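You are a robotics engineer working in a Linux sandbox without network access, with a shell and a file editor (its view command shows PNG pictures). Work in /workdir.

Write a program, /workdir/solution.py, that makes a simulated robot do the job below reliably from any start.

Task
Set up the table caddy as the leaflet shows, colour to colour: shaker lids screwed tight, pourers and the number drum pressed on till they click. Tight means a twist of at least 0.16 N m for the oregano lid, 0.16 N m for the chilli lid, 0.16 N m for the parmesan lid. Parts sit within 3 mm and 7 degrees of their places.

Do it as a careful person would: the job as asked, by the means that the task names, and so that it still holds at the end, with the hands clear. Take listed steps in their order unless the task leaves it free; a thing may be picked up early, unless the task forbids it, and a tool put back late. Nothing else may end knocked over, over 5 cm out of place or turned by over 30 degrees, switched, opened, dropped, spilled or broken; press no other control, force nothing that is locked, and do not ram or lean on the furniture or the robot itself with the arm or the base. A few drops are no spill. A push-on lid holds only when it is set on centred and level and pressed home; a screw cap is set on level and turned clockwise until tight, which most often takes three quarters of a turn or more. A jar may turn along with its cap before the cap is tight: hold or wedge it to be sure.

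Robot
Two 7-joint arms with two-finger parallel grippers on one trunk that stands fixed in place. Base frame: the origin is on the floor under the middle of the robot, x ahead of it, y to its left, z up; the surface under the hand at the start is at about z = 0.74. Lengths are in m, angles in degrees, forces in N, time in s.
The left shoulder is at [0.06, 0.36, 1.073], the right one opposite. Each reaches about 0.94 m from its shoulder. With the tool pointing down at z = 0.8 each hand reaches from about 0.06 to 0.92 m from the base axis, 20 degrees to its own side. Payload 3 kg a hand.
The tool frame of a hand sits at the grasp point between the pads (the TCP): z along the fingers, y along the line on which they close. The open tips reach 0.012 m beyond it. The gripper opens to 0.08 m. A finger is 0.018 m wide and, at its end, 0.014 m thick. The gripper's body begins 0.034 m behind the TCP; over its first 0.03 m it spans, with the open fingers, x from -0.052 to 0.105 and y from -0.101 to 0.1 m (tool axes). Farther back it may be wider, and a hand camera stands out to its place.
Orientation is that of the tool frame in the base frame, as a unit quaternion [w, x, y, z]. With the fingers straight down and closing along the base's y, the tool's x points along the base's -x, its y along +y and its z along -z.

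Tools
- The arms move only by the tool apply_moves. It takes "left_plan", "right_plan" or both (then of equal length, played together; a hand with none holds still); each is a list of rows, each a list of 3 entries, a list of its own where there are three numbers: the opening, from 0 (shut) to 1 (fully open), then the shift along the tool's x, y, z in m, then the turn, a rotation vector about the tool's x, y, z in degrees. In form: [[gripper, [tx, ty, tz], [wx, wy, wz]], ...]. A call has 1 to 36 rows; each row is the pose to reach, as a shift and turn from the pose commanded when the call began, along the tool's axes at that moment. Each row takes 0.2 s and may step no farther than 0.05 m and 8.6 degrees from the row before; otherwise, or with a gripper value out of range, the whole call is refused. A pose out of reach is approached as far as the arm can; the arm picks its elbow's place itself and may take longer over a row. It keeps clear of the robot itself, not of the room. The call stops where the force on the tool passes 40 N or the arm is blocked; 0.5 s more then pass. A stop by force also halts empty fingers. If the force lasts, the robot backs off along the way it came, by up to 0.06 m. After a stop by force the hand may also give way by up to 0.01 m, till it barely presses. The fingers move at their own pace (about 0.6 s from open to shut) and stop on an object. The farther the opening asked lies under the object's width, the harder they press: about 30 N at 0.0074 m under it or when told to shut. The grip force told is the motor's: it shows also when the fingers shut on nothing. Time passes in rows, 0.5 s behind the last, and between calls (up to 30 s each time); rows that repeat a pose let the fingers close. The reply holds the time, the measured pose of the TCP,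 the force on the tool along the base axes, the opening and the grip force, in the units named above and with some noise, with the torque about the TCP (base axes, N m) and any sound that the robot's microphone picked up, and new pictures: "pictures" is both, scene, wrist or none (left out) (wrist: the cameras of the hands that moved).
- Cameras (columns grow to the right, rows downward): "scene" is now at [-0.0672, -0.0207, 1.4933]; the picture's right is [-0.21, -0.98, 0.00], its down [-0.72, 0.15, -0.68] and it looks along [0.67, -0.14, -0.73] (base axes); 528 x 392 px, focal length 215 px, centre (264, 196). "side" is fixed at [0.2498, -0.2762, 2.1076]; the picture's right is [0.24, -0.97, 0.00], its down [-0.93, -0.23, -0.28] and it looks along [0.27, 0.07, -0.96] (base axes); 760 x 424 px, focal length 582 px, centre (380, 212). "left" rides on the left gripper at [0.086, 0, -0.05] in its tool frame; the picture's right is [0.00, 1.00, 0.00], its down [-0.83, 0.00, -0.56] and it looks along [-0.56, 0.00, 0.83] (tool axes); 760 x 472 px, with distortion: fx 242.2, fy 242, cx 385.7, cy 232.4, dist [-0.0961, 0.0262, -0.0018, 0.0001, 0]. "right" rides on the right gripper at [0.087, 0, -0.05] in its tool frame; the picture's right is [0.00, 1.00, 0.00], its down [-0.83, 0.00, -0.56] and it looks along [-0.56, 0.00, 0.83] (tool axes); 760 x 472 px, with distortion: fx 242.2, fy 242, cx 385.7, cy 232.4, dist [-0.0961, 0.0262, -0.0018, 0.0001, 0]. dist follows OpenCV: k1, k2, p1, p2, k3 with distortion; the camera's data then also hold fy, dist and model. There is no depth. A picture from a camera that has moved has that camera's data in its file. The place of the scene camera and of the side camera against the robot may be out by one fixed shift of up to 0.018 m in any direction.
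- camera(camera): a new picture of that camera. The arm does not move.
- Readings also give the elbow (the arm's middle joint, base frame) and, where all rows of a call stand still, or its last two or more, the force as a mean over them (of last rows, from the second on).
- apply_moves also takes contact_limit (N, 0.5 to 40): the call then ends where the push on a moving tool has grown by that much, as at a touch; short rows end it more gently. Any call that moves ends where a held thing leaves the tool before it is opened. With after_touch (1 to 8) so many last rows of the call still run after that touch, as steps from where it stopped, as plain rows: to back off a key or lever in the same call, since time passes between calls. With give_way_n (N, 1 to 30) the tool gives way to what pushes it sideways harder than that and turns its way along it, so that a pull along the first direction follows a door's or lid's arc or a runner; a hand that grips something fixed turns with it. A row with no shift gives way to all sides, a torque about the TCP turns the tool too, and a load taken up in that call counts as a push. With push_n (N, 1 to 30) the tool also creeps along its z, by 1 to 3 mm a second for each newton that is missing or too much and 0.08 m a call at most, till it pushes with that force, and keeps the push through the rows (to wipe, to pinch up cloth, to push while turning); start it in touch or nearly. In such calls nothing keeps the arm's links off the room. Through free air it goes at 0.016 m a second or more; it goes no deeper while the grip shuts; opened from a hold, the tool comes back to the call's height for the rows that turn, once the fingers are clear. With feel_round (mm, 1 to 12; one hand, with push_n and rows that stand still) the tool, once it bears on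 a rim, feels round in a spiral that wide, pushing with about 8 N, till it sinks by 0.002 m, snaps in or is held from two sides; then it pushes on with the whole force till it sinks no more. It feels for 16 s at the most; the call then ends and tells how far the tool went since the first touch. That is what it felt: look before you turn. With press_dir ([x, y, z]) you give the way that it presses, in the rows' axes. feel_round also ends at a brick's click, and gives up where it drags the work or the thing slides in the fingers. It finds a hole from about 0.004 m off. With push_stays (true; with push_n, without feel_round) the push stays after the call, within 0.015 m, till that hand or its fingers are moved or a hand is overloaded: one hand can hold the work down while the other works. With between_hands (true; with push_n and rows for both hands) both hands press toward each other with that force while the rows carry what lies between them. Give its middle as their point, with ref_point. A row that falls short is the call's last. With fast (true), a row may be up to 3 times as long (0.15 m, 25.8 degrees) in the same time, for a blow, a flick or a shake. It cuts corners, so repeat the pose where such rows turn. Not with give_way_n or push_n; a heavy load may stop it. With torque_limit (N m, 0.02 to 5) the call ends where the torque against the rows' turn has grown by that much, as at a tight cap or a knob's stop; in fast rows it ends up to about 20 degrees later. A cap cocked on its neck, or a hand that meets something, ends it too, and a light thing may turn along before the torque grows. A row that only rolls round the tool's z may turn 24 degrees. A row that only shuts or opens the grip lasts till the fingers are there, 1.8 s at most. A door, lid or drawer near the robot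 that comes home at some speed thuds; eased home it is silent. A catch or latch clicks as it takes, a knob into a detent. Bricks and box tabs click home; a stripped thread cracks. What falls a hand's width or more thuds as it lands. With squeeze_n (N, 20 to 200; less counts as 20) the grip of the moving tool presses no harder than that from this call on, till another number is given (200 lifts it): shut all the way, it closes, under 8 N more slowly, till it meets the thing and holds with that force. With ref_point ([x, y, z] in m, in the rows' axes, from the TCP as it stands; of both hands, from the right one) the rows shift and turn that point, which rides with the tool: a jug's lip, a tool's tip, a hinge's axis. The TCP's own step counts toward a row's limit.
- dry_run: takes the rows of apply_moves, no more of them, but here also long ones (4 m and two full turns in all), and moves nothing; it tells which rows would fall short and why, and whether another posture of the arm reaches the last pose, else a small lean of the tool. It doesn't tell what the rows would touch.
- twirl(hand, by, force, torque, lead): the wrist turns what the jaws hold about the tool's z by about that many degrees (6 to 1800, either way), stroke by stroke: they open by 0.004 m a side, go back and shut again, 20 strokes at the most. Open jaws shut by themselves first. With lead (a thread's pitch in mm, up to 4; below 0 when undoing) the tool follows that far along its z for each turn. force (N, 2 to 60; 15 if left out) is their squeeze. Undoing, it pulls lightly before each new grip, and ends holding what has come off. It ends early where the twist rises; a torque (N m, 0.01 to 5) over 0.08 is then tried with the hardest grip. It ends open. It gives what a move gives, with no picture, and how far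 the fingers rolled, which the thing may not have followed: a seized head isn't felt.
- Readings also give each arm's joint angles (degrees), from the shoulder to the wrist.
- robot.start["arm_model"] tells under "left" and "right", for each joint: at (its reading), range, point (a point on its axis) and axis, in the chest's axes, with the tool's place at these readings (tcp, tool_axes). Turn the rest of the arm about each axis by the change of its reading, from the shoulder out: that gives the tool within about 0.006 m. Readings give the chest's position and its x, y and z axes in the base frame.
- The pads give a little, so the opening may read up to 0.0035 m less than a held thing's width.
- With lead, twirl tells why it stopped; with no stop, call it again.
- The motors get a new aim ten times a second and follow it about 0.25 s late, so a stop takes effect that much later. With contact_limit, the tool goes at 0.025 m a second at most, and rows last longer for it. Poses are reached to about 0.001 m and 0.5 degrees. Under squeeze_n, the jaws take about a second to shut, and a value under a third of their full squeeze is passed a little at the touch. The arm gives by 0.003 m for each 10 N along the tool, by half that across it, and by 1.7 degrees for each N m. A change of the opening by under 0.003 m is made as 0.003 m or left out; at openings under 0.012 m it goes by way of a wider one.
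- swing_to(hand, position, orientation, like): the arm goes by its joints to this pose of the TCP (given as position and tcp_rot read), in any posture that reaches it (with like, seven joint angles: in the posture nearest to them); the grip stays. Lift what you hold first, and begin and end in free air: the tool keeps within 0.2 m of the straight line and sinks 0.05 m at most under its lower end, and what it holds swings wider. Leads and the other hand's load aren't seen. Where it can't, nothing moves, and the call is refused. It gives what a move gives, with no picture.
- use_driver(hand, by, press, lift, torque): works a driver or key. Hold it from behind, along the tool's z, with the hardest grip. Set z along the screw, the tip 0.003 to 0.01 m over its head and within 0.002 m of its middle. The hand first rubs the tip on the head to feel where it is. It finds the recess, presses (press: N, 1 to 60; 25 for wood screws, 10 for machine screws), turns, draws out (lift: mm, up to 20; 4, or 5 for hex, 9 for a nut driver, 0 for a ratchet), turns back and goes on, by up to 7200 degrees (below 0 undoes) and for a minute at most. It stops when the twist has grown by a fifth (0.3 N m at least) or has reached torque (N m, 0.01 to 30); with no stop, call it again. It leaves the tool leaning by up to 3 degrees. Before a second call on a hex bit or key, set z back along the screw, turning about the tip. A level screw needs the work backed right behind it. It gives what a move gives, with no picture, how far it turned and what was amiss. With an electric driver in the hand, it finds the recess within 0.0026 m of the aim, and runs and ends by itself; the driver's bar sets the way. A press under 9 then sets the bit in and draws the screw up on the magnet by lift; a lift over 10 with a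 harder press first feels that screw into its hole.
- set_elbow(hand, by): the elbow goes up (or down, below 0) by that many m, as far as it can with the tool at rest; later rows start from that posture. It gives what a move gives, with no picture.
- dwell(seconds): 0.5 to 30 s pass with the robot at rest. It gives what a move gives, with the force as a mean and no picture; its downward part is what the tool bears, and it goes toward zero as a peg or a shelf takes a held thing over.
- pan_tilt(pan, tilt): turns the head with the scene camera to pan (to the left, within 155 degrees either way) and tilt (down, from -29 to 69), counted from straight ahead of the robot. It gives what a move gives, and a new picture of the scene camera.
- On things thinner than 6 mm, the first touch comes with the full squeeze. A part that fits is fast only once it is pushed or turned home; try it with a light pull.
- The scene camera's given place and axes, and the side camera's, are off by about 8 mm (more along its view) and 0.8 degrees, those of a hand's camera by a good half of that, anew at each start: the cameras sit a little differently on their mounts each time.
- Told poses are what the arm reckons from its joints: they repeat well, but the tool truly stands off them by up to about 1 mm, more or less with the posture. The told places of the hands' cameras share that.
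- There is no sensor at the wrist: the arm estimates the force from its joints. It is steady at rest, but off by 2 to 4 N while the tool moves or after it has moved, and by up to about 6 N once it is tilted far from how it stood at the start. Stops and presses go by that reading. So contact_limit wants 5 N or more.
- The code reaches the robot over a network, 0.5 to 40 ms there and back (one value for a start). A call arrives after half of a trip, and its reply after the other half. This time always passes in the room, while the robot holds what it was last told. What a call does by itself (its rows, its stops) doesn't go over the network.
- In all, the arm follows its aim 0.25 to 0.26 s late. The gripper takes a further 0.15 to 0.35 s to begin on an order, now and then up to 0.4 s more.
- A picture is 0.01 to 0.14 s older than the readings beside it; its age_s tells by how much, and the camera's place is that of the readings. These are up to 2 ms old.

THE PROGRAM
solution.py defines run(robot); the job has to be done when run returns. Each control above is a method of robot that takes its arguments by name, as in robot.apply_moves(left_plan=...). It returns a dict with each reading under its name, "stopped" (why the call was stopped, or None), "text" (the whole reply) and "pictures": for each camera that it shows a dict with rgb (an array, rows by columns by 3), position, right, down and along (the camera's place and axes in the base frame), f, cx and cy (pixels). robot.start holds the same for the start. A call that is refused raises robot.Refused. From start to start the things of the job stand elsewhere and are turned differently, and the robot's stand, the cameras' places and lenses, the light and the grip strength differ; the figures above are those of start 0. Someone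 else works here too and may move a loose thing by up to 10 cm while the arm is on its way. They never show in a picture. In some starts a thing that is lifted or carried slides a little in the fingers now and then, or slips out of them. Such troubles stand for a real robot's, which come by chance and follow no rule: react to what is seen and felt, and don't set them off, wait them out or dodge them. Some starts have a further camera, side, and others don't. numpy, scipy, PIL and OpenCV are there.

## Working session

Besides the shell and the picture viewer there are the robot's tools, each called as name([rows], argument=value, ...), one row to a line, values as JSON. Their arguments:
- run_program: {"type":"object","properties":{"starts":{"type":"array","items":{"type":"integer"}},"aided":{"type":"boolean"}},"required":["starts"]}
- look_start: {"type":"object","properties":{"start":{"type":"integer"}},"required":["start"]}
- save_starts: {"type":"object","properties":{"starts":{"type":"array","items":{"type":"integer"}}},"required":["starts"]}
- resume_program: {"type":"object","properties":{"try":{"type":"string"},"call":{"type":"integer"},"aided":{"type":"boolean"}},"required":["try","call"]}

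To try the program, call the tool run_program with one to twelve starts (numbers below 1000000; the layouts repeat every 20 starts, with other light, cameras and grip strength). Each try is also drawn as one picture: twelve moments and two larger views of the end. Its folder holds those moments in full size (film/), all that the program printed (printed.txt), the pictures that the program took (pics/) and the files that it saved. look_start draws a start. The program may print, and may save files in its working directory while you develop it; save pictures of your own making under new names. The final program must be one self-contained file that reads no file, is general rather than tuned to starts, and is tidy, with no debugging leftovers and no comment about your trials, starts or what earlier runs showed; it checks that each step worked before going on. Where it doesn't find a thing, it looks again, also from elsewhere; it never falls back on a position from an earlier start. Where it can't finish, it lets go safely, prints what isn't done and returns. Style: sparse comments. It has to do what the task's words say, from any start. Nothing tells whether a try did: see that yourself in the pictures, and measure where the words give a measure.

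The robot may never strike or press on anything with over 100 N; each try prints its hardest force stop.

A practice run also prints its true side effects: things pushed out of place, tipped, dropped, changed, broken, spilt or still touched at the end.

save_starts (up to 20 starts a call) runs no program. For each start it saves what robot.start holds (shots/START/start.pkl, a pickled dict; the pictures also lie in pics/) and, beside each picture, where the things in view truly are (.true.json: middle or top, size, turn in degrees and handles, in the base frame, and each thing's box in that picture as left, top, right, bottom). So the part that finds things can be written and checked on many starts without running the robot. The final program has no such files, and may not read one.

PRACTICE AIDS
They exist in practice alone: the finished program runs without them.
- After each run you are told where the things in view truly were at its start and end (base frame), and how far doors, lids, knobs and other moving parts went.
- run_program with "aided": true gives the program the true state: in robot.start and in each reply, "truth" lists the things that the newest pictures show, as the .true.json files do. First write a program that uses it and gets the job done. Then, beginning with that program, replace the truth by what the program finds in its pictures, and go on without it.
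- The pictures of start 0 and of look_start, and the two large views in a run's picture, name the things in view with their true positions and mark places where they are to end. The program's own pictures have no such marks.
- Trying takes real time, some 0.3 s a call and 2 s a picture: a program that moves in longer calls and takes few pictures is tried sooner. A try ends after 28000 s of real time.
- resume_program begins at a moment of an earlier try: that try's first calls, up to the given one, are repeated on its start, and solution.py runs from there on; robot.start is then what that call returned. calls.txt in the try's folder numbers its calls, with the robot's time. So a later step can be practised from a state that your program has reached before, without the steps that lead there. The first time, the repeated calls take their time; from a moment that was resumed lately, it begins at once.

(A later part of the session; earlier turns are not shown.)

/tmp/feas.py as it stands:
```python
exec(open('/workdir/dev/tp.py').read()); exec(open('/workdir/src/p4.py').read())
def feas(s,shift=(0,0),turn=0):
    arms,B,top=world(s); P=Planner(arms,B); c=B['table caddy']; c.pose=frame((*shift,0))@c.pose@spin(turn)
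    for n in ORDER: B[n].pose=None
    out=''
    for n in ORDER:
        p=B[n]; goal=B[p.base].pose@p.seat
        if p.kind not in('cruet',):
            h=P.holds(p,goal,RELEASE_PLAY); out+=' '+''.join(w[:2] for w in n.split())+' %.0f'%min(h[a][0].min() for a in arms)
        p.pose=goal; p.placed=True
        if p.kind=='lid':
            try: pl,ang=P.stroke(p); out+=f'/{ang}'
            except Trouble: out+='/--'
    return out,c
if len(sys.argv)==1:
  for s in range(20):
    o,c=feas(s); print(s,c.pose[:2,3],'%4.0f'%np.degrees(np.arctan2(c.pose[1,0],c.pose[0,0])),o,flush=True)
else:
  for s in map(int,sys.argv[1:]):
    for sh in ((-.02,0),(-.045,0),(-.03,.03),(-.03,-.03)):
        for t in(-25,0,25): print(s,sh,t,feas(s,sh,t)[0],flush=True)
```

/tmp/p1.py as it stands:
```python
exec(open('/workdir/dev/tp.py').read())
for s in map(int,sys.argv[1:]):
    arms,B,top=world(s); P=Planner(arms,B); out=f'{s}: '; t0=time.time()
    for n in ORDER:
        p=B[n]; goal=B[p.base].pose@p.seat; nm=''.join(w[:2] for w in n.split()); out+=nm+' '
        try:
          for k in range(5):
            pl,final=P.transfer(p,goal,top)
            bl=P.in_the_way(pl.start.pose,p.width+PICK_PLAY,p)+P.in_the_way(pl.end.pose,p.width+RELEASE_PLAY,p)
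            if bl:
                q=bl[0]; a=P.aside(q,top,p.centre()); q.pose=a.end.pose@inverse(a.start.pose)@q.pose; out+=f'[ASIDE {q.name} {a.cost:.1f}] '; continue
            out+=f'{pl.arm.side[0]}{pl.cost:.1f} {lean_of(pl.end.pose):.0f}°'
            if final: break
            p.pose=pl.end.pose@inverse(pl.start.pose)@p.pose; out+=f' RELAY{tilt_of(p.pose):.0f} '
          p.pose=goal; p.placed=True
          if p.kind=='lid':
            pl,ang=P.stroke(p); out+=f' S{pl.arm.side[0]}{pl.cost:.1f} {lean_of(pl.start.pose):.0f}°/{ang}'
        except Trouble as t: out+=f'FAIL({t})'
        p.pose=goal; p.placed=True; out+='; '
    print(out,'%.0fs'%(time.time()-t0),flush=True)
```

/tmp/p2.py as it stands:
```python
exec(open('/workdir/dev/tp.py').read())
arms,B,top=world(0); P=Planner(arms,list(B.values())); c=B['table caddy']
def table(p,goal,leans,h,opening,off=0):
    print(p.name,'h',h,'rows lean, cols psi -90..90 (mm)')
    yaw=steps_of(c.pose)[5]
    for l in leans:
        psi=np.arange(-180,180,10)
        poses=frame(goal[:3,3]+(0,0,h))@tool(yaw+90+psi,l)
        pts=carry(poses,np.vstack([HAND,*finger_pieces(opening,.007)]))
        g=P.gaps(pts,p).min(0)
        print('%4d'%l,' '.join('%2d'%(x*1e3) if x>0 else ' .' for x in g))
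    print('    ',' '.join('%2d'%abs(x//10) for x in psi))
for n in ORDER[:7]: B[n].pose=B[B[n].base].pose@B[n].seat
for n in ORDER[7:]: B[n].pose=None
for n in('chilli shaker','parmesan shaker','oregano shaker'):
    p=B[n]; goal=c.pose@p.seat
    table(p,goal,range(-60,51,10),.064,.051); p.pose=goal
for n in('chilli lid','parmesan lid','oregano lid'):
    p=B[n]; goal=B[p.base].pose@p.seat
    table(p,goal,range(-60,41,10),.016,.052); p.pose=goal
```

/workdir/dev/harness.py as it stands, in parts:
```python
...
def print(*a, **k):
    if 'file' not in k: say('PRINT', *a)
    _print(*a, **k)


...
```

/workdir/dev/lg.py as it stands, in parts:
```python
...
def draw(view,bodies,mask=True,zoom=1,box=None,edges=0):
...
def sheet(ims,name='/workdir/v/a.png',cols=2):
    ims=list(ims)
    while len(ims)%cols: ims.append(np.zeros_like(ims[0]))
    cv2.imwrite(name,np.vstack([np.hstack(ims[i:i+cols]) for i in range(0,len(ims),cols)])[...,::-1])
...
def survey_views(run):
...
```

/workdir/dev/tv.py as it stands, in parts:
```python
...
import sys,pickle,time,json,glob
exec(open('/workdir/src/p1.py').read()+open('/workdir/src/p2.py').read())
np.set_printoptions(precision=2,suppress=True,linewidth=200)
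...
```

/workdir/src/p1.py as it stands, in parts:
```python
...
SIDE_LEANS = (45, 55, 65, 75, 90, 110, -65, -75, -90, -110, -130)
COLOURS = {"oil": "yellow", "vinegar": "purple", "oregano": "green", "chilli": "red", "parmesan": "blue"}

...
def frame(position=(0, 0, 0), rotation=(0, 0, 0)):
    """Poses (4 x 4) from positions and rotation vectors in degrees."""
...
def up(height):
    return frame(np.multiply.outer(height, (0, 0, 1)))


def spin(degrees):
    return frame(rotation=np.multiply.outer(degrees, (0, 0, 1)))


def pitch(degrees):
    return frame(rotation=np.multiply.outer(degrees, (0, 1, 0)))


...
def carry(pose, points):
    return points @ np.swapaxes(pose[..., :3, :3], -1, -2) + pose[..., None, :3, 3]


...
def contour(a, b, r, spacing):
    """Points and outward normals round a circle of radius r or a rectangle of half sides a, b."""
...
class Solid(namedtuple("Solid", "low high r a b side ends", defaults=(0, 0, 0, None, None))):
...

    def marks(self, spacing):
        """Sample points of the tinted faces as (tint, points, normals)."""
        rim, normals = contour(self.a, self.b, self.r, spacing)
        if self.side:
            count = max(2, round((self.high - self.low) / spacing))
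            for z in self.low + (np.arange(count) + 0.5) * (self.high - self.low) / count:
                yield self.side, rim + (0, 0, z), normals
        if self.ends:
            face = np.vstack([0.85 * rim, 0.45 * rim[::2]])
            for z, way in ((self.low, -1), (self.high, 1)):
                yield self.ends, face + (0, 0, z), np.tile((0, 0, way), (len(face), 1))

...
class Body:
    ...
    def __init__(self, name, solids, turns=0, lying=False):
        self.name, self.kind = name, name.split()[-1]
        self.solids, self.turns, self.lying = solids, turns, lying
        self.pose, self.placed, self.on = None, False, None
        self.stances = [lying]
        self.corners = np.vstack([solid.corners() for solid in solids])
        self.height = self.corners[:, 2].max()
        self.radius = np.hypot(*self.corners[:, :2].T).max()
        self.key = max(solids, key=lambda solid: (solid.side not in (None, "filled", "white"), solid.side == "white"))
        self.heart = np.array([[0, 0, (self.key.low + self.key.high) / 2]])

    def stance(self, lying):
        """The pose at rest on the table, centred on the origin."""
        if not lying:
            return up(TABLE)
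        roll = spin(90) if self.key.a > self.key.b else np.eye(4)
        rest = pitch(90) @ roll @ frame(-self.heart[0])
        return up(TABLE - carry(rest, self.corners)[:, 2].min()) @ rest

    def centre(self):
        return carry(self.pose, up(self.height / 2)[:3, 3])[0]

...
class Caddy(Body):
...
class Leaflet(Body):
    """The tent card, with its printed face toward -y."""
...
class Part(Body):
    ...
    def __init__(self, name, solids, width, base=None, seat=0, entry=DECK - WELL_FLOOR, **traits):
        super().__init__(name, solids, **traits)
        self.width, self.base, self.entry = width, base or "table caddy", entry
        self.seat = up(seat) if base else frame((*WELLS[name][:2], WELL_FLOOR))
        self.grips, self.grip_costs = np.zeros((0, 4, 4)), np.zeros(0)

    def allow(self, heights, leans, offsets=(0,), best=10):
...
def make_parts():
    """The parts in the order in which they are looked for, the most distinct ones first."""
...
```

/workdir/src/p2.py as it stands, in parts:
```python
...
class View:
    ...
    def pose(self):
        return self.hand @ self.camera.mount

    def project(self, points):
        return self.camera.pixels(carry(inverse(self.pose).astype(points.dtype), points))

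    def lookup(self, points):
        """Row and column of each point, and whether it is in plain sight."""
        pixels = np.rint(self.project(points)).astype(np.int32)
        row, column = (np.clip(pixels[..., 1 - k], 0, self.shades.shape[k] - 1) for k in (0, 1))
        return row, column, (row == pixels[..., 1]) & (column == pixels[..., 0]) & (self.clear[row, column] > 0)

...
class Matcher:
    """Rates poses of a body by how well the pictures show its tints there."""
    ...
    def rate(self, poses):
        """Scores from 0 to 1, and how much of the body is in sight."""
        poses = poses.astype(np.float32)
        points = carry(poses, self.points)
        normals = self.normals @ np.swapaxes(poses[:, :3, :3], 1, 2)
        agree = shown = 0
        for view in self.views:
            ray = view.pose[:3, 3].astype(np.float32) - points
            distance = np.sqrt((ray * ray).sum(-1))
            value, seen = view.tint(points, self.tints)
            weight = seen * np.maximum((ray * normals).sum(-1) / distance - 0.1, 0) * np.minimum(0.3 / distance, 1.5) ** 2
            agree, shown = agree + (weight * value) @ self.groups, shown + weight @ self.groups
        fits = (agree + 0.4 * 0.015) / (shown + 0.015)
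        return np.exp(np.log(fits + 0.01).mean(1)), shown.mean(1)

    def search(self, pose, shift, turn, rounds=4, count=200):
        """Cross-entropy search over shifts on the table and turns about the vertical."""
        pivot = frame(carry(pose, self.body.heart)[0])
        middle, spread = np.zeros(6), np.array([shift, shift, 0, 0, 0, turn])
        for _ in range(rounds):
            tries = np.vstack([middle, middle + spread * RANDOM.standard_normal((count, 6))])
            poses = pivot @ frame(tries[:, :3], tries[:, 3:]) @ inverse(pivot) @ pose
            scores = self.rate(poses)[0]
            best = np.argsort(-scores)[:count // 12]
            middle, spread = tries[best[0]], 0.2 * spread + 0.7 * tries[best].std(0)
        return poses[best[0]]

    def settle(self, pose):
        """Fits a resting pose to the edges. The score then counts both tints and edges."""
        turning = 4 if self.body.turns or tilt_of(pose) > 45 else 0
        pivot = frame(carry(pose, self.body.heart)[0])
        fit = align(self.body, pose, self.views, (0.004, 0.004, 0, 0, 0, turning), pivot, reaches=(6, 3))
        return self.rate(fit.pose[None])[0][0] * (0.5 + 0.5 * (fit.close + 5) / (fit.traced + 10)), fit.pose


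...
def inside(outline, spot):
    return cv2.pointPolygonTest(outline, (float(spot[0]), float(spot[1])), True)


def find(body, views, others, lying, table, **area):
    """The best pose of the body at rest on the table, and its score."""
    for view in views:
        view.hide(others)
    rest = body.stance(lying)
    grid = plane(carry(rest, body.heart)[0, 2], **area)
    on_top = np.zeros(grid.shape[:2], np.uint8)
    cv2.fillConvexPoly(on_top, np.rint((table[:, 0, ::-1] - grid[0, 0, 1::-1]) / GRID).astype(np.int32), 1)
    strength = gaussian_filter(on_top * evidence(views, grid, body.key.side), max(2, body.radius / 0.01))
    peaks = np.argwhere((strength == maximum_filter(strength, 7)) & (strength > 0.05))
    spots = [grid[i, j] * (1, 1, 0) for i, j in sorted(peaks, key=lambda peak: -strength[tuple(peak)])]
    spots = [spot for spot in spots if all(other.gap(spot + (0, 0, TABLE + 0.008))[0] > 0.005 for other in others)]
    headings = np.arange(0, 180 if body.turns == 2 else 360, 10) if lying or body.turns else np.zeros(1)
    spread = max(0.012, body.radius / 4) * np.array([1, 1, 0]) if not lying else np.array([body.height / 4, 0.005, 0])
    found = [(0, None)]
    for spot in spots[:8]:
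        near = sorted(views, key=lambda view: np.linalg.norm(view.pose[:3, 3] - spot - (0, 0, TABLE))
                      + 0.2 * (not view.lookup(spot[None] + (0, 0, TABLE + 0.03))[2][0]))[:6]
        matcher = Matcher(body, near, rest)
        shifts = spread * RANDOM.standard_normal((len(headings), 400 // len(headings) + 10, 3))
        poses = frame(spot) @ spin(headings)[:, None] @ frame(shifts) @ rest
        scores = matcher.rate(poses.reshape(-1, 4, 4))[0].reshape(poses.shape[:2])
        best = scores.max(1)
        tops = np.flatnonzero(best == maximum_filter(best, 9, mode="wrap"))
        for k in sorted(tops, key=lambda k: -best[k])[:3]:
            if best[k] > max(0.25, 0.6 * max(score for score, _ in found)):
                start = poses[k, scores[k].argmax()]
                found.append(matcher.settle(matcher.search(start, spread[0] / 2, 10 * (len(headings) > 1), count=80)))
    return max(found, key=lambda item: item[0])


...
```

```bash
cd /workdir && grep -h -E "stroke z|screwed|=====.*lid|>" runs/015_start13/dev.txt | tail -40 | cut -c1-200; grep -v stroke runs/015_start13/dev.txt | sed -n 1,45p | cut -c1-190
```

```text
[291 372s]    stroke z 0.8472 [-6.1  1.1 27.6] [([0.615, 0.037, 0.824], 103.0), ([0.615, 0.037, 0.786], 51.0)]
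[294 379s]    stroke z 0.8464 [-6.9  0.4 30.6] [([0.615, 0.037, 0.823], 38.0), ([0.615, 0.037, 0.786], 50.0)]
[297 385s]    stroke z 0.8461 [-7.5  3.1 28.4] [([0.615, 0.037, 0.823], -27.0), ([0.615, 0.037, 0.786], 50.0)]
[300 392s]    stroke z 0.8455 [-6.3  3.4 28.5] [([0.615, 0.037, 0.822], -92.0), ([0.615, 0.037, 0.786], 50.0)]
[303 398s]    stroke z 0.8448 [-8.2  3.7 31.8] [([0.615, 0.037, 0.822], -157.0), ([0.615, 0.037, 0.786], 50.0)]
[306 405s]    stroke z 0.8443 [-7.   4.9 28.6] [([0.615, 0.037, 0.821], 138.0), ([0.615, 0.037, 0.786], 50.0)]
[309 411s]    stroke z 0.8439 [-7.6  1.2 31.6] [([0.615, 0.037, 0.821], 74.0), ([0.615, 0.037, 0.786], 50.0)]
[312 418s]    stroke z 0.844 [-8.8 -0.8 31.5] [([0.615, 0.038, 0.82], 22.0), ([0.614, 0.038, 0.786], 21.0)]
[315 424s]    stroke z 0.8437 [-8.4  1.1 32.2] [([0.615, 0.038, 0.82], -38.0), ([0.615, 0.038, 0.786], -39.0)]
[318 430s]    stroke z 0.8439 [-8.7 -1.1 29.4] [([0.615, 0.038, 0.821], -89.0), ([0.615, 0.038, 0.786], -90.0)]
[321 437s]    stroke z 0.8441 [-6.  -1.4 31.2] [([0.615, 0.038, 0.82], -146.0), ([0.615, 0.038, 0.786], -147.0)]
[324 441s]   screwed [0.615, 0.038, 0.821]
[324 441s] ===== parmesan lid
[324 441s]  pick parmesan lid left cost 2.9 lean 25>25 head 140>-34
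[350 473s]    stroke z 0.848 [-3.1 -0.8 31.4] [([0.552, 0.018, 0.824], -63.0), ([0.552, 0.018, 0.786], 155.0)]
[353 480s]    stroke z 0.8476 [-3.8  0.9 29.9] [([0.552, 0.018, 0.824], -127.0), ([0.552, 0.018, 0.786], 155.0)]
[356 486s]    stroke z 0.8472 [-3.1 -0.6 30. ] [([0.552, 0.018, 0.823], 169.0), ([0.552, 0.018, 0.786], 155.0)]
[359 493s]    stroke z 0.8464 [-2.9  1.4 32.1] [([0.552, 0.018, 0.823], 105.0), ([0.552, 0.018, 0.786], 155.0)]
[362 499s]    stroke z 0.8459 [-2.7  1.4 31. ] [([0.552, 0.018, 0.822], 41.0), ([0.552, 0.018, 0.786], 156.0)]
[365 506s]    stroke z 0.8455 [-2.5 -0.6 29.8] [([0.552, 0.018, 0.822], -23.0), ([0.552, 0.018, 0.786], 156.0)]
[368 513s]    stroke z 0.8445 [-2.6 -1.  31.8] [([0.552, 0.018, 0.821], -87.0), ([0.552, 0.018, 0.786], 157.0)]
[371 519s]    stroke z 0.8441 [-2.  -1.3 32. ] [([0.552, 0.018, 0.821], -149.0), ([0.552, 0.018, 0.786], 157.0)]
[374 526s]    stroke z 0.8439 [-3.6 -2.6 31.4] [([0.551, 0.019, 0.82], 161.0), ([0.551, 0.019, 0.786], 134.0)]
[377 532s]    stroke z 0.8441 [-2.8 -8.6 30.7] [([0.551, 0.02, 0.82], 118.0), ([0.551, 0.019, 0.786], 91.0)]
[380 539s]    stroke z 0.8438 [-4.3 -3.1 31.7] [([0.552, 0.019, 0.82], 69.0), ([0.552, 0.019, 0.786], 42.0)]
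[383 546s]    stroke z 0.8441 [-4.  -4.  31.9] [([0.552, 0.019, 0.82], 16.0), ([0.552, 0.019, 0.786], -11.0)]
[386 550s]   screwed [0.552, 0.019, 0.821]
[386 550s] ===== oregano lid
[386 550s]  pick oregano lid right cost 1.3 lean 10>10 head 160>-134
[413 591s]    stroke z 0.8477 [-9.6  1.7 30.5] [([0.679, 0.055, 0.824], -81.0), ([0.678, 0.055, 0.786], 118.0)]
[416 598s]    stroke z 0.8466 [-10.    3.9  28.5] [([0.679, 0.054, 0.823], -171.0), ([0.679, 0.055, 0.786], 117.0)]
[419 605s]    stroke z 0.846 [-9.1  4.4 27.8] [([0.68, 0.055, 0.823], 100.0), ([0.679, 0.055, 0.786], 117.0)]
[422 612s]    stroke z 0.8451 [-7.4  4.4 28.9] [([0.68, 0.055, 0.822], 10.0), ([0.679, 0.055, 0.786], 117.0)]
[425 620s]    stroke z 0.8445 [-9.4  5.5 30.1] [([0.68, 0.054, 0.821], -78.0), ([0.68, 0.054, 0.786], 117.0)]
[428 627s]    stroke z 0.8437 [-6.6  4.1 27.6] [([0.68, 0.054, 0.821], -167.0), ([0.68, 0.054, 0.786], 116.0)]
[431 634s]    stroke z 0.8441 [-12.1  -0.9  27.4] [([0.681, 0.055, 0.821], 129.0), ([0.68, 0.055, 0.786], 60.0)]
[434 641s]    stroke z 0.8438 [-8.5  1.7 29.7] [([0.68, 0.055, 0.82], 51.0), ([0.68, 0.055, 0.786], -18.0)]
[437 649s]    stroke z 0.8439 [-8.8  0.5 27.5] [([0.681, 0.055, 0.821], -13.0), ([0.68, 0.055, 0.786], -82.0)]
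[440 653s]   screwed [0.68, 0.055, 0.821]
[440 653s]  pick toothpick dispenser left cost 1.1 lean 10>10 head -40>-24
[30 38s] survey taca [-1.2 -1.8  0. ]; le [ 2.5  3.2 -0.5]; nabu [1.4 0.4 0.5]; orli [ 1.1 -0.6  0. ]; chli [0.6 0.7 0. ]; pali [ 0.3 -1.   0. ]; oicr [ 0.2 -1.7 -0. ]; vicr [-2.  -0.5 -0. ]
[30 38s] ===== oil cruet
[30 38s]  pick oil cruet right cost 0.7 lean 10>10 head 60>36
[40 59s]   closed w=0.0216 [-0.5  0.4 -0.1] tilt 0.0/0
[41 59s]   grasp [-0.3 -0.  -0.2] tilt 0.1/0 seen 0.86/88 [-1.3 -0.   1.7  0.   0.8 -0. ]
[44 61s]    load 0.77/88 [-0.2  0.   0.2 -0.   0.1  0. ] [ 0.1 -1.  -0.6] tilt 0.2/0
[44 61s]    caddy 0.95/293 moved [ 1.3  0.7 -1. ] [ 0.1 -1.1 -1. ] tilt 0.0/0
[46 62s]    load 0.75/88 [ 0.1 -0.  -0.1  0.  -0.1  0. ] [-0.1 -0.3 -0.2] tilt 0.1/0
[46 62s]    caddy 0.94/591 moved [-0.   0.1 -0. ] [ 0.1 -1.  -1. ] tilt 0.0/0
[48 66s]   lower h=0.7 stop dev [0.2 0.2] F [-0.5 -1.2 -2.3] true off x 0.2 y -0.8 z 0.813 tilt 0
[50 68s]   released
[50 68s] ===== vinegar cruet
[50 68s]  pick vinegar cruet left cost 1.2 lean 30>30 head -70>-43
[61 84s]   closed w=0.0216 [ 0.2  1.  -0.5] tilt 0.0/1
[62 84s]   grasp [-0.7  0.4 -0.4] tilt 0.1/1 seen 0.82/90 [-1.1 -0.   1.1 -0.   1.  -0. ]
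[66 88s]    load 0.81/90 [-0.1  0.   0.2 -0.   0.1 -0. ] [-0.7 -0.5 -0.2] tilt 0.2/1
[66 88s]    caddy 1.00/308 moved [-0.1  0.7  1.3] [ 0.  -0.3  0.3] tilt 0.0/0
[68 89s]    load 0.82/90 [-0.1  0.1 -0.  -0.   0.1 -0. ] [-0.1  0.4 -0.7] tilt 0.1/1
[68 89s]    caddy 1.00/598 moved [-0.2  0.1  0.2] [-0.2 -0.3  0.4] tilt 0.0/0
[70 92s]   lower h=-0.9 free dev [-0.2 -0.5] F [-0.6  0.5  4.3] true off x 0.6 y 0.2 z 0.813 tilt 1
[72 95s]   released
[72 95s] ===== oil pourer
[72 95s]  pick oil pourer left cost 2.1 lean -35>55 head -125>-104
[81 105s]   closed w=0.0292 [-0.8 -1.7 -0.1] tilt 90.0/90
[82 105s]   grasp [-0.8 -1.4 -0.2] tilt 90.0/90 seen 1.00/31 [-0.9  0.3  1.3 -0.  -2.3  0. ]
[86 110s]    load 1.00/32 [-0.8 -0.   0.5  0.   0.8  0. ] [-0.2 -0.8  0.5] tilt 0.4/0
[86 110s]    caddy 0.99/103 moved [ 2.8 -0.3 -0.6] [ 2.6 -0.6 -0.1] tilt 0.0/0
[88 111s]    load 1.00/32 [-0.2 -0.   0.1 -0.   0.2 -0. ] [-1.  -1.8  0.9] tilt 0.2/1
[88 111s]    caddy 0.97/250 moved [-1.2 -0.4 -0.1] [ 1.4 -1.  -0.3] tilt 0.0/0
[88 111s]    cruet 0.77/74 moved [-0.4  0.2  0. ] [ 0.6 -0.9 -0.3] tilt 0.0/0
[90 114s]   lower h=2.7 stop dev [ 0.2 -0.2] F [-1.1  1.2  2.2] true off x 0.0 y -0.0 z 0.892 tilt 1
[91 116s]    > apply_moves heard: snap
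[91 116s]   press True [-5.2  3.1 22.3] [0.705, -0.036, 0.891] est [-0.1 -1.5  1. ] tilt 0.2/1
[93 120s]   released
[93 120s] ===== vinegar pourer
[93 120s]  pick vinegar pourer right cost 2.6 lean -45>45 head 144>157
[103 134s]   closed w=0.0296 [ 0.1  1.4 -0. ] tilt 90.0/90
[104 134s]   grasp [ 0.6  0.7 -0.1] tilt 90.1/90 seen 0.62/32 [-1.  -0.   1.5 -0.  -1.4  0. ]
[107 139s]    load 0.78/32 [ 0.3 -0.1  0.2 -0.   0.2  0. ] [0.4 0.5 0.3] tilt 0.3/2
[107 139s]    caddy 0.88/110 moved [-1.7  2.6 -0.1] [-0.3  1.7 -0.4] tilt 0.0/0
[109 140s]    load 0.84/32 [-0.3 -0.2  0.5 -0.   0.3 -0. ] [ 0.   1.4 -0.5] tilt 0.3/2
[109 140s]    caddy 0.88/236 moved [-0.1  0.1 -0.2] [-0.5  1.8 -0.6] tilt 0.0/0
[109 140s]    cruet 0.74/150 moved [-0.7 -0.9  0. ] [ 0.4  1.1 -0.6] tilt 0.0/0
[111 142s]   lower h=12.3 stop dev [0.  0.1] F [ 0.1 -0.8  0. ] true off x 0.9 y -0.4 z 0.903 tilt 2
[113 143s]    load 0.75/32 [ 0.7 -0.1 -0.   0.  -0.4  0. ] [0.2 1.2 0. ] tilt 0.3/2
```

```bash
cd /workdir && time python3 /tmp/feas.py 2>&1 | cut -c1-200
```

```text
0 [ 0.584 -0.183]  -99  oipo 0 vipo 0 nabu 5 nupo 0 nudr 0 chsh 0 pash 1 orsh 0 chli 1/80 pali 1/80 orli 0/90 todi 0
1 [ 0.691 -0.016]  -94  oipo 0 vipo 0 nabu 5 nupo 0 nudr 0 chsh 0 pash 0 orsh 0 chli 1/80 pali 1/75 orli 0/80 todi 0
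2 [ 0.596 -0.037]  111  oipo 0 vipo 0 nabu 5 nupo 0 nudr 0 chsh 0 pash 0 orsh 0 chli 1/70 pali 1/70 orli 0/80 todi 0
3 [0.694 0.   ]  -87  oipo 0 vipo 0 nabu 5 nupo 0 nudr 0 chsh 0 pash 0 orsh 0 chli 1/80 pali 1/80 orli 0/85 todi 0
4 [ 0.589 -0.005]   93  oipo 0 vipo 0 nabu 5 nupo 0 nudr 0 chsh 0 pash 0 orsh 0 chli 1/70 pali 1/65 orli 0/85 todi 0
5 [ 0.6 -0.1]  -90  oipo 0 vipo 0 nabu 5 nupo 0 nudr 0 chsh 0 pash 1 orsh 0 chli 1/65 pali 1/80 orli 0/85 todi 0
6 [ 0.577 -0.11 ]  -96  oipo 0 vipo 0 nabu 5 nupo 0 nudr 0 chsh 0 pash 1 orsh 0 chli 1/65 pali 1/80 orli 0/85 todi 0
7 [ 0.666 -0.04 ]  -90  oipo 0 vipo 0 nabu 5 nupo 0 nudr 0 chsh 0 pash 0 orsh 0 chli 1/75 pali 1/80 orli 0/90 todi 0
8 [ 0.55 -0.05]  -90  oipo 0 vipo 0 nabu 5 nupo 0 nudr 0 chsh 0 pash 1 orsh 0 chli 1/60 pali 1/65 orli 0/90 todi 0
9 [0.674 0.044] -178  oipo 0 vipo 0 nabu 5 nupo 0 nudr 0 chsh 0 pash 0 orsh 0 chli 1/75 pali 1/70 orli 0/65 todi 0
10 [0.661 0.035] -107  oipo 0 vipo 0 nabu 5 nupo 0 nudr 0 chsh 0 pash 0 orsh 0 chli 1/85 pali 1/65 orli 0/85 todi 0
11 [0.701 0.047]   85  oipo 0 vipo 0 nabu 5 nupo 0 nudr 0 chsh 4 pash 3 orsh 0 chli 4/-- pali 2/15 orli 0/65 todi 0
12 [0.55 0.05]  -90  oipo 0 vipo 0 nabu 5 nupo 0 nudr 0 chsh 0 pash 1 orsh 0 chli 1/70 pali 1/60 orli 0/90 todi 0
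13 [ 0.595 -0.018] -163  oipo 0 vipo 0 nabu 5 nupo 0 nudr 0 chsh 0 pash 1 orsh 0 chli 1/75 pali 1/85 orli 0/90 todi 0
14 [ 0.558 -0.152]  -91  oipo 0 vipo 0 nabu 5 nupo 0 nudr 0 chsh 0 pash 0 orsh 0 chli 1/65 pali 1/80 orli 0/85 todi 0
15 [ 0.586 -0.061]  -78  oipo 0 vipo 0 nabu 5 nupo 0 nudr 0 chsh 0 pash 0 orsh 0 chli 1/65 pali 1/80 orli 0/80 todi 0
16 [ 0.717 -0.052]   87  oipo 0 vipo 0 nabu 5 nupo 0 nudr 0 chsh 3 pash inf orsh 0 chli 1/15 pali 6/-- orli 0/65 todi 0
17 [ 0.567 -0.004]  -89  oipo 0 vipo 0 nabu 5 nupo 0 nudr 0 chsh 0 pash 1 orsh 0 chli 1/70 pali 1/65 orli 0/90 todi 0
18 [ 0.593 -0.097]   85  oipo 0 vipo 0 nabu 5 nupo 0 nudr 0 chsh 0 pash 0 orsh 0 chli 1/80 pali 1/80 orli 0/90 todi 0
19 [ 0.538 -0.02 ]    9  oipo 0 vipo 0 nabu 5 nupo 0 nudr 0 chsh 0 pash 0 orsh 0 chli 1/75 pali 1/75 orli 0/85 todi 0
real	0m33.004s
user	0m32.688s
sys	0m0.240s
```

```bash
cd /workdir && cp -r src /tmp/src_old && python3 - <<'E'
import re
def sub(f,a,b,n=1):
    s=open(f).read(); assert s.count(a)>=1,(f,a); assert n is None or s.count(a)==n,(f,a,s.count(a)); open(f,'w').write(s.replace(a,b))
p1,p2,p3='src/p1.py','src/p2.py','src/p3.py'
sub(p1,'''COLOURS = {"oil"''','''ORDER = ["oil cruet", "vinegar cruet", "oil pourer", "vinegar pourer", "napkin bundle", "number post", "number drum",
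         "chilli shaker", "parmesan shaker", "oregano shaker", "chilli lid", "parmesan lid", "oregano lid",
         "toothpick dispenser"]
COLOURS = {"oil"''')
sub(p1,'''    def marks(self, spacing):
        """Sample points of the tinted''','''    def skin(self):
        rim = contour(self.a, self.b, self.r, 0.013)[0]
        heights = np.linspace(self.low, self.high, 2 + int((self.high - self.low) / 0.013))
        return np.vstack([rim + (0, 0, z) for z in heights])

    def marks(self, spacing):
        """Sample points of the tinted''')
sub(p1,'''        self.pose, self.placed, self.on = None, False, None
''','''        self.pose, self.placed, self.base = None, False, None
''')
sub(p1,'''        self.grips, self.grip_costs = np.zeros((0, 4, 4)), np.zeros(0)
''','''        self.skin = np.vstack([solid.skin() for solid in solids])
        self.grips, self.grip_costs = np.zeros((0, 4, 4)), np.zeros(0)
''')
sub(p2,'''        return self.rate(fit.pose[None])[0][0] * (0.5 + 0.5 * (fit.close + 5) / (fit.traced + 10)), fit.pose''',
'''        return np.sqrt(self.rate(fit.pose[None])[0] * (fit.close + 2) / (fit.traced + 10)), fit.pose''')
sub(p2,'''        """Scores from 0 to 1, and how much of the body is in sight."""''','''        """Scores from 0 to 1."""''')
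sub(p2,'''.mean(1)), shown.mean(1)''','''.mean(1))''')
sub(p2,'''scores = self.rate(poses)[0]''','''scores = self.rate(poses)''')
sub(p2,'''matcher.rate(poses.reshape(-1, 4, 4))[0].reshape''','''matcher.rate(poses.reshape(-1, 4, 4)).reshape''')
E
cat > /tmp/v3.py <<'E'
exec(open('/workdir/dev/lg.py').read())
for run in sys.argv[1:]:
    views,sc,T=survey_views(run); out=run; t0=time.time()
    scores=sc.find_parts(views)
    for p in sc.parts.values():
        s=scores[p]; d=np.linalg.norm(p.centre()[:2]-T[p.name]['centre'][:2])*1e3 if p.pose is not None else 999
        out+=f" {''.join(w[:2] for w in p.name.split())} {s:.2f}"+(f'({d:.0f}!)' if d>4 else '')
    print(out,'%.1f'%(time.time()-t0),flush=True)
E
cat > src/p4.py <<'E'


# ---------------------------------------------------------------- the scene

LOAD_SIGMA = (0.004, 0.0006, 0.004, 0, 5, 0)
SURE, LIKELY = 0.5, 0.36


class Scene:
    """Where everything is, kept up to date from the wrist pictures."""

    def __init__(self):
        self.parts, self.caddy, self.leaflet = make_parts(), Caddy(), Leaflet()
        self.bodies = {body.name: body for body in (self.caddy, self.leaflet, *self.parts.values())}
        self.table = None

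    def others(self, body):
        return [other for other in self.bodies.values() if other is not body and other.pose is not None]

    def seek(self, body, views, **area):
        """The score of the best resting pose of a body in the views, and that pose."""
        return max((find(body, views, self.others(body), lying, self.table, **area) for lying in body.stances),
                   key=lambda item: item[0])

    def find_parts(self, views):
        """Finds the plainest parts first, since each find rules out look-alikes of the rest."""
        scores = {}
        for least in (0.65, SURE, LIKELY):
            for part in self.parts.values():
                if part.pose is None:
                    scores[part], pose = self.seek(part, views)
                    part.pose = pose if scores[part] > least else None
        return scores
E
python3 /tmp/v3.py 014_start0 014_start13 014_start17 014_start4 014_start7 015_start0 > /tmp/a.txt & python3 /tmp/v3.py 015_start13 015_start17 015_start2 015_start4 015_start9; wait; cat /tmp/a.txt
```

```text
015_start13 nabu 0.74 orli 0.66 chli 0.71 pali 0.68 oicr 0.77 vicr 0.47 orsh 0.46 chsh 0.57 pash 0.71 oipo 0.70 vipo 0.58 nupo 0.59 nudr 0.59 todi 0.71 13.3
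015_start17 nabu 0.90 orli 0.74 chli 0.72 pali 0.77 oicr 0.66 vicr 0.66 orsh 0.57 chsh 0.55 pash 0.52 oipo 0.74 vipo 0.71 nupo 0.56 nudr 0.75 todi 0.74 11.0
015_start2 nabu 0.89 orli 0.84 chli 0.77 pali 0.83 oicr 0.85 vicr 0.74 orsh 0.62 chsh 0.58 pash 0.63 oipo 0.72 vipo 0.83 nupo 0.62 nudr 0.67 todi 0.76 11.0
015_start4 nabu 0.73 orli 0.63 chli 0.65 pali 0.64 oicr 0.64 vicr 0.57 orsh 0.39 chsh 0.46 pash 0.43 oipo 0.61 vipo 0.74 nupo 0.47 nudr 0.58 todi 0.63 18.2
015_start9 nabu 0.90 orli 0.62 chli 0.75 pali 0.80 oicr 0.72 vicr 0.74 orsh 0.52 chsh 0.55 pash 0.59 oipo 0.70 vipo 0.73 nupo 0.47 nudr 0.64 todi 0.74 16.5
014_start0 nabu 0.85 orli 0.82 chli 0.78 pali 0.83 oicr 0.80 vicr 0.72 orsh 0.50 chsh 0.69 pash 0.69 oipo 0.80 vipo 0.81 nupo 0.70 nudr 0.74 todi 0.77 8.5
014_start13 nabu 0.69 orli 0.69 chli 0.73 pali 0.70 oicr 0.80 vicr 0.59 orsh 0.50 chsh 0.58 pash 0.76 oipo 0.69 vipo 0.69 nupo 0.60 nudr 0.65 todi 0.74 11.4
014_start17 nabu 0.96 orli 0.81 chli 0.81 pali 0.82 oicr 0.85 vicr 0.75 orsh 0.62 chsh 0.61 pash 0.62 oipo 0.77 vipo 0.83 nupo 0.40(614!) nudr 0.79 todi 0.77 13.3
014_start4 nabu 0.72 orli 0.61 chli 0.63 pali 0.64 oicr 0.64 vicr 0.56 orsh 0.38 chsh 0.45 pash 0.44 oipo 0.65 vipo 0.74 nupo 0.46 nudr 0.58 todi 0.63 17.7
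014_start7 nabu 0.83 orli 0.72 chli 0.61 pali 0.72 oicr 0.72 vicr 0.77 orsh 0.50 chsh 0.54 pash 0.58 oipo 0.68 vipo 0.59 nupo 0.60 nudr 0.66 todi 0.70 13.4
015_start0 nabu 0.76 orli 0.79 chli 0.81 pali 0.81 oicr 0.71 vicr 0.74 orsh 0.51 chsh 0.66 pash 0.68 oipo 0.82 vipo 0.76 nupo 0.70 nudr 0.72 todi 0.77 8.8
```

```bash
cd /workdir && cat > /tmp/v4.py <<'E'
exec(open('/workdir/dev/lg.py').read())
run=sys.argv[1]; name=sys.argv[2]
views,sc,T=survey_views(run); scores=sc.find_parts(views); p=sc.parts[name]; t=T[name]; print(t)
c=np.array(t['centre']); yaw=t['yaw']+(180 if p.kind=='post' else 0)
tp=frame(c)@(spin(yaw)@pitch(90) if t['tilt']>80 else spin(yaw))@up(-p.height/2); tp[2,3]=p.stance(p.lying)[2,3]
old=Matcher.settle
def settle(s,pose):
    r=old(s,pose); print('cand',carry(pose,p.heart)[0],pose[:2,2],'rate',s.rate(pose[None]),'->',r[0]); return r
Matcher.settle=settle
p.pose=None; sc.seek(p,views)
near=sorted(views,key=lambda v:np.linalg.norm(v.pose[:3,3]-c)+.2*(not v.lookup(c[None])[2][0]))[:6]
print('true'); Matcher(p,near,p.stance(p.lying)).settle(tp); p.pose=tp
ims=[]
for v in near:
    u=v.project(c[None])[0].astype(int); u=np.clip(u,(95,75),(760-95,472-75)); ims.append(draw(v,[p],zoom=2,box=(u[0]-95,u[1]-75,u[0]+95,u[1]+75),edges=4))
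sheet(ims,cols=3)
E
python3 /tmp/v4.py 014_start17 "number post"
```

```text
{'name': 'number post', 'centre': [0.395, 0.049, 0.75], 'size': [0.02, 0.02, 0.142], 'yaw': 88.0, 'tilt': 90, 'foot_top_z': [0.74, 0.76], 'n': 30}
cand [0.397 0.055 0.75 ] [-0.048 -0.999] rate [0.766] -> 0.62717843
cand [ 0.448 -0.003  0.75 ] [ 0.99  -0.144] rate [0.446] -> 0.2374254
cand [0.445 0.068 0.75 ] [0.933 0.359] rate [0.428] -> 0.09997766
cand [0.874 0.703 0.75 ] [0.537 0.843] rate [0.472] -> 0.26360497
cand [0.968 0.693 0.75 ] [0.556 0.831] rate [0.429] -> 0.0869059
cand [1.033 0.689 0.75 ] [0.611 0.792] rate [0.423] -> 0.11612499
true
cand [0.395 0.055 0.75 ] [-0.035 -0.999] rate [0.753] -> 0.62826294
```

View /workdir/v/a.png

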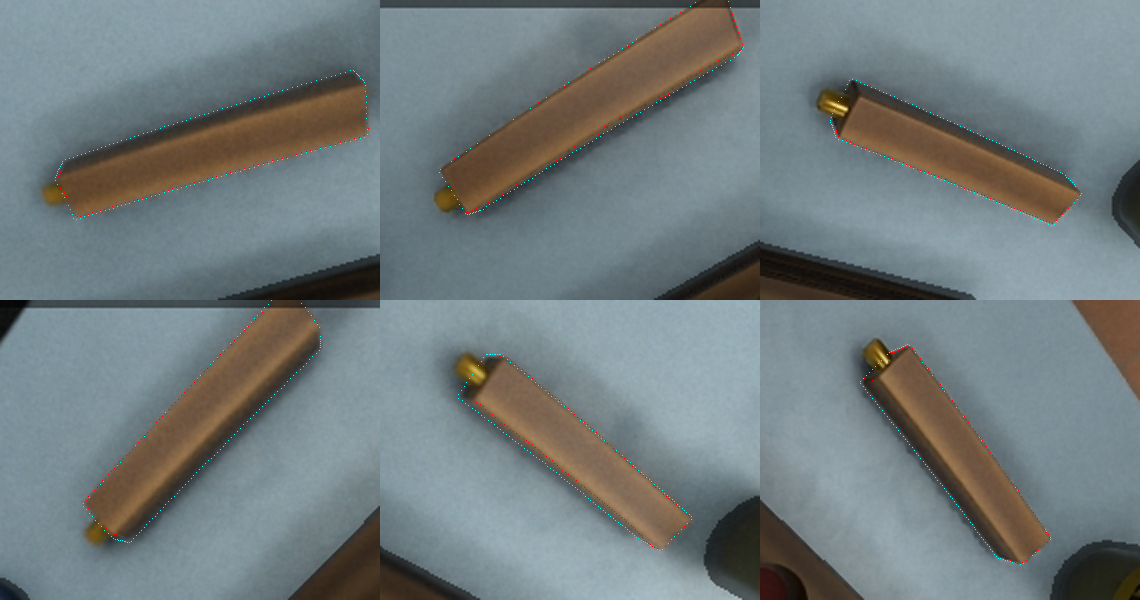

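```bash
cd /workdir && cat > /tmp/ed.py <<'E'
def sub(f,a,b,n=1):
    f=f'/workdir/src/{f}.py' if '/' not in f else f
    s=open(f).read(); assert s.count(a)>=1,(f,a); assert n is None or s.count(a)==n,(f,a,s.count(a)); open(f,'w').write(s.replace(a,b))
E
python3 - <<'E'
exec(open('/tmp/ed.py').read())
sub('p2','''    def search(self, pose, shift, turn, rounds=4, count=200):
        """Cross-entropy search over shifts on the table and turns about the vertical."""
        pivot = frame(carry(pose, self.body.heart)[0])
        middle, spread = np.zeros(6), np.array([shift, shift, 0, 0, 0, turn])
''','''    def search(self, pose, shifts, turn, heading=0, rounds=4, count=200):
        """Cross-entropy search over shifts along and across a heading, and over turns about the vertical."""
        pivot = frame(carry(pose, self.body.heart)[0], (0, 0, heading))
        middle, spread = np.zeros(6), np.array([*shifts, 0, 0, 0, turn])
''')
sub('p2','''    spread = max(0.012, body.radius / 4) * np.array([1, 1, 0]) if not lying else np.array([body.height / 4, 0.005, 0])
''','''    spread = np.array([body.height / 4, 0.005, 0] if lying else [max(0.012, body.radius / 4)] * 2 + [0])
''')
sub('p2','''(len(headings), 400 // len(headings) + 10, 3)''','''(len(headings), 400 // len(headings) + 20, 3)''')
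sub('p2','''            if best[k] > max(0.25, 0.6 * max(score for score, _ in found)):
                start = poses[k, scores[k].argmax()]
                found.append(matcher.settle(matcher.search(start, spread[0] / 2, 10 * (len(headings) > 1), count=80)))
    return max(found, key=lambda item: item[0])
''','''            if best[k] > max(0.25, 0.6 * found[0]):
                start, turn = poses[k, scores[k].argmax()], 5 * (len(headings) > 1)
                score, pose = matcher.settle(matcher.search(start, 0.7 * spread[:2], turn, headings[k], count=120))
                if score > found[0] and inside(table, pose[:2, 3]) > 0:
                    found = score, pose
    return found
''')
sub('p2','''    found = [(0, None)]
''','''    found = 0, None
''')
sub('p2','''    """The best pose of the body at rest on the table, and its score."""''','''    """The score of the best pose of the body at rest on the table, and that pose."""''')
E
python3 /tmp/v3.py 014_start0 014_start13 014_start17 014_start4 014_start7 015_start0 > /tmp/a.txt & python3 /tmp/v3.py 015_start13 015_start17 015_start2 015_start4 015_start9; wait; cat /tmp/a.txt; python3 /tmp/v4.py 015_start4 "oregano shaker"
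```

```text
015_start13 nabu 0.74 orli 0.66 chli 0.71 pali 0.68 oicr 0.78 vicr 0.47 orsh 0.46 chsh 0.57 pash 0.71 oipo 0.67 vipo 0.60 nupo 0.59 nudr 0.59 todi 0.71 16.4
015_start17 nabu 0.90 orli 0.73 chli 0.72 pali 0.77 oicr 0.66 vicr 0.66 orsh 0.57 chsh 0.55 pash 0.51 oipo 0.74 vipo 0.71 nupo 0.56 nudr 0.75 todi 0.74 14.0
015_start2 nabu 0.89 orli 0.84 chli 0.77 pali 0.83 oicr 0.85 vicr 0.74 orsh 0.62 chsh 0.58 pash 0.62 oipo 0.72 vipo 0.82 nupo 0.62 nudr 0.67 todi 0.76 13.3
015_start4 nabu 0.72 orli 0.63 chli 0.65 pali 0.64 oicr 0.65 vicr 0.58 orsh 0.38 chsh 0.48 pash 0.45 oipo 0.62 vipo 0.73 nupo 0.47 nudr 0.57 todi 0.63 20.9
015_start9 nabu 0.90 orli 0.62 chli 0.76 pali 0.80 oicr 0.72 vicr 0.74 orsh 0.54 chsh 0.56 pash 0.58 oipo 0.73 vipo 0.74 nupo 0.48 nudr 0.64 todi 0.74 17.7
014_start0 nabu 0.85 orli 0.82 chli 0.78 pali 0.83 oicr 0.80 vicr 0.73 orsh 0.51 chsh 0.70 pash 0.69 oipo 0.80 vipo 0.80 nupo 0.70 nudr 0.74 todi 0.77 11.4
014_start13 nabu 0.69 orli 0.69 chli 0.73 pali 0.70 oicr 0.79 vicr 0.59 orsh 0.51 chsh 0.58 pash 0.76 oipo 0.68 vipo 0.69 nupo 0.60 nudr 0.65 todi 0.75 14.2
014_start17 nabu 0.96 orli 0.81 chli 0.81 pali 0.82 oicr 0.85 vicr 0.75 orsh 0.62 chsh 0.60 pash 0.63 oipo 0.77 vipo 0.84 nupo 0.63 nudr 0.79 todi 0.77 12.6
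014_start4 nabu 0.72 orli 0.61 chli 0.63 pali 0.64 oicr 0.64 vicr 0.56 orsh 0.38 chsh 0.46 pash 0.43 oipo 0.65 vipo 0.74 nupo 0.45 nudr 0.58 todi 0.63 21.6
014_start7 nabu 0.83 orli 0.72 chli 0.61 pali 0.72 oicr 0.72 vicr 0.77 orsh 0.51 chsh 0.53 pash 0.58 oipo 0.67 vipo 0.59 nupo 0.60 nudr 0.67 todi 0.70 15.6
015_start0 nabu 0.76 orli 0.79 chli 0.80 pali 0.81 oicr 0.71 vicr 0.75 orsh 0.51 chsh 0.66 pash 0.68 oipo 0.82 vipo 0.76 nupo 0.70 nudr 0.73 todi 0.77 10.0
{'name': 'oregano shaker', 'centre': [0.406, 0.064, 0.778], 'size': [0.044, 0.044, 0.076], 'yaw': -74.0, 'tilt': 0, 'foot_top_z': [0.74, 0.816], 'n': 30}
cand [0.405 0.065 0.779] [0. 0.] rate [0.781] -> 0.37856278
true
cand [0.406 0.064 0.779] [0. 0.] rate [0.736] -> 0.37341616
```

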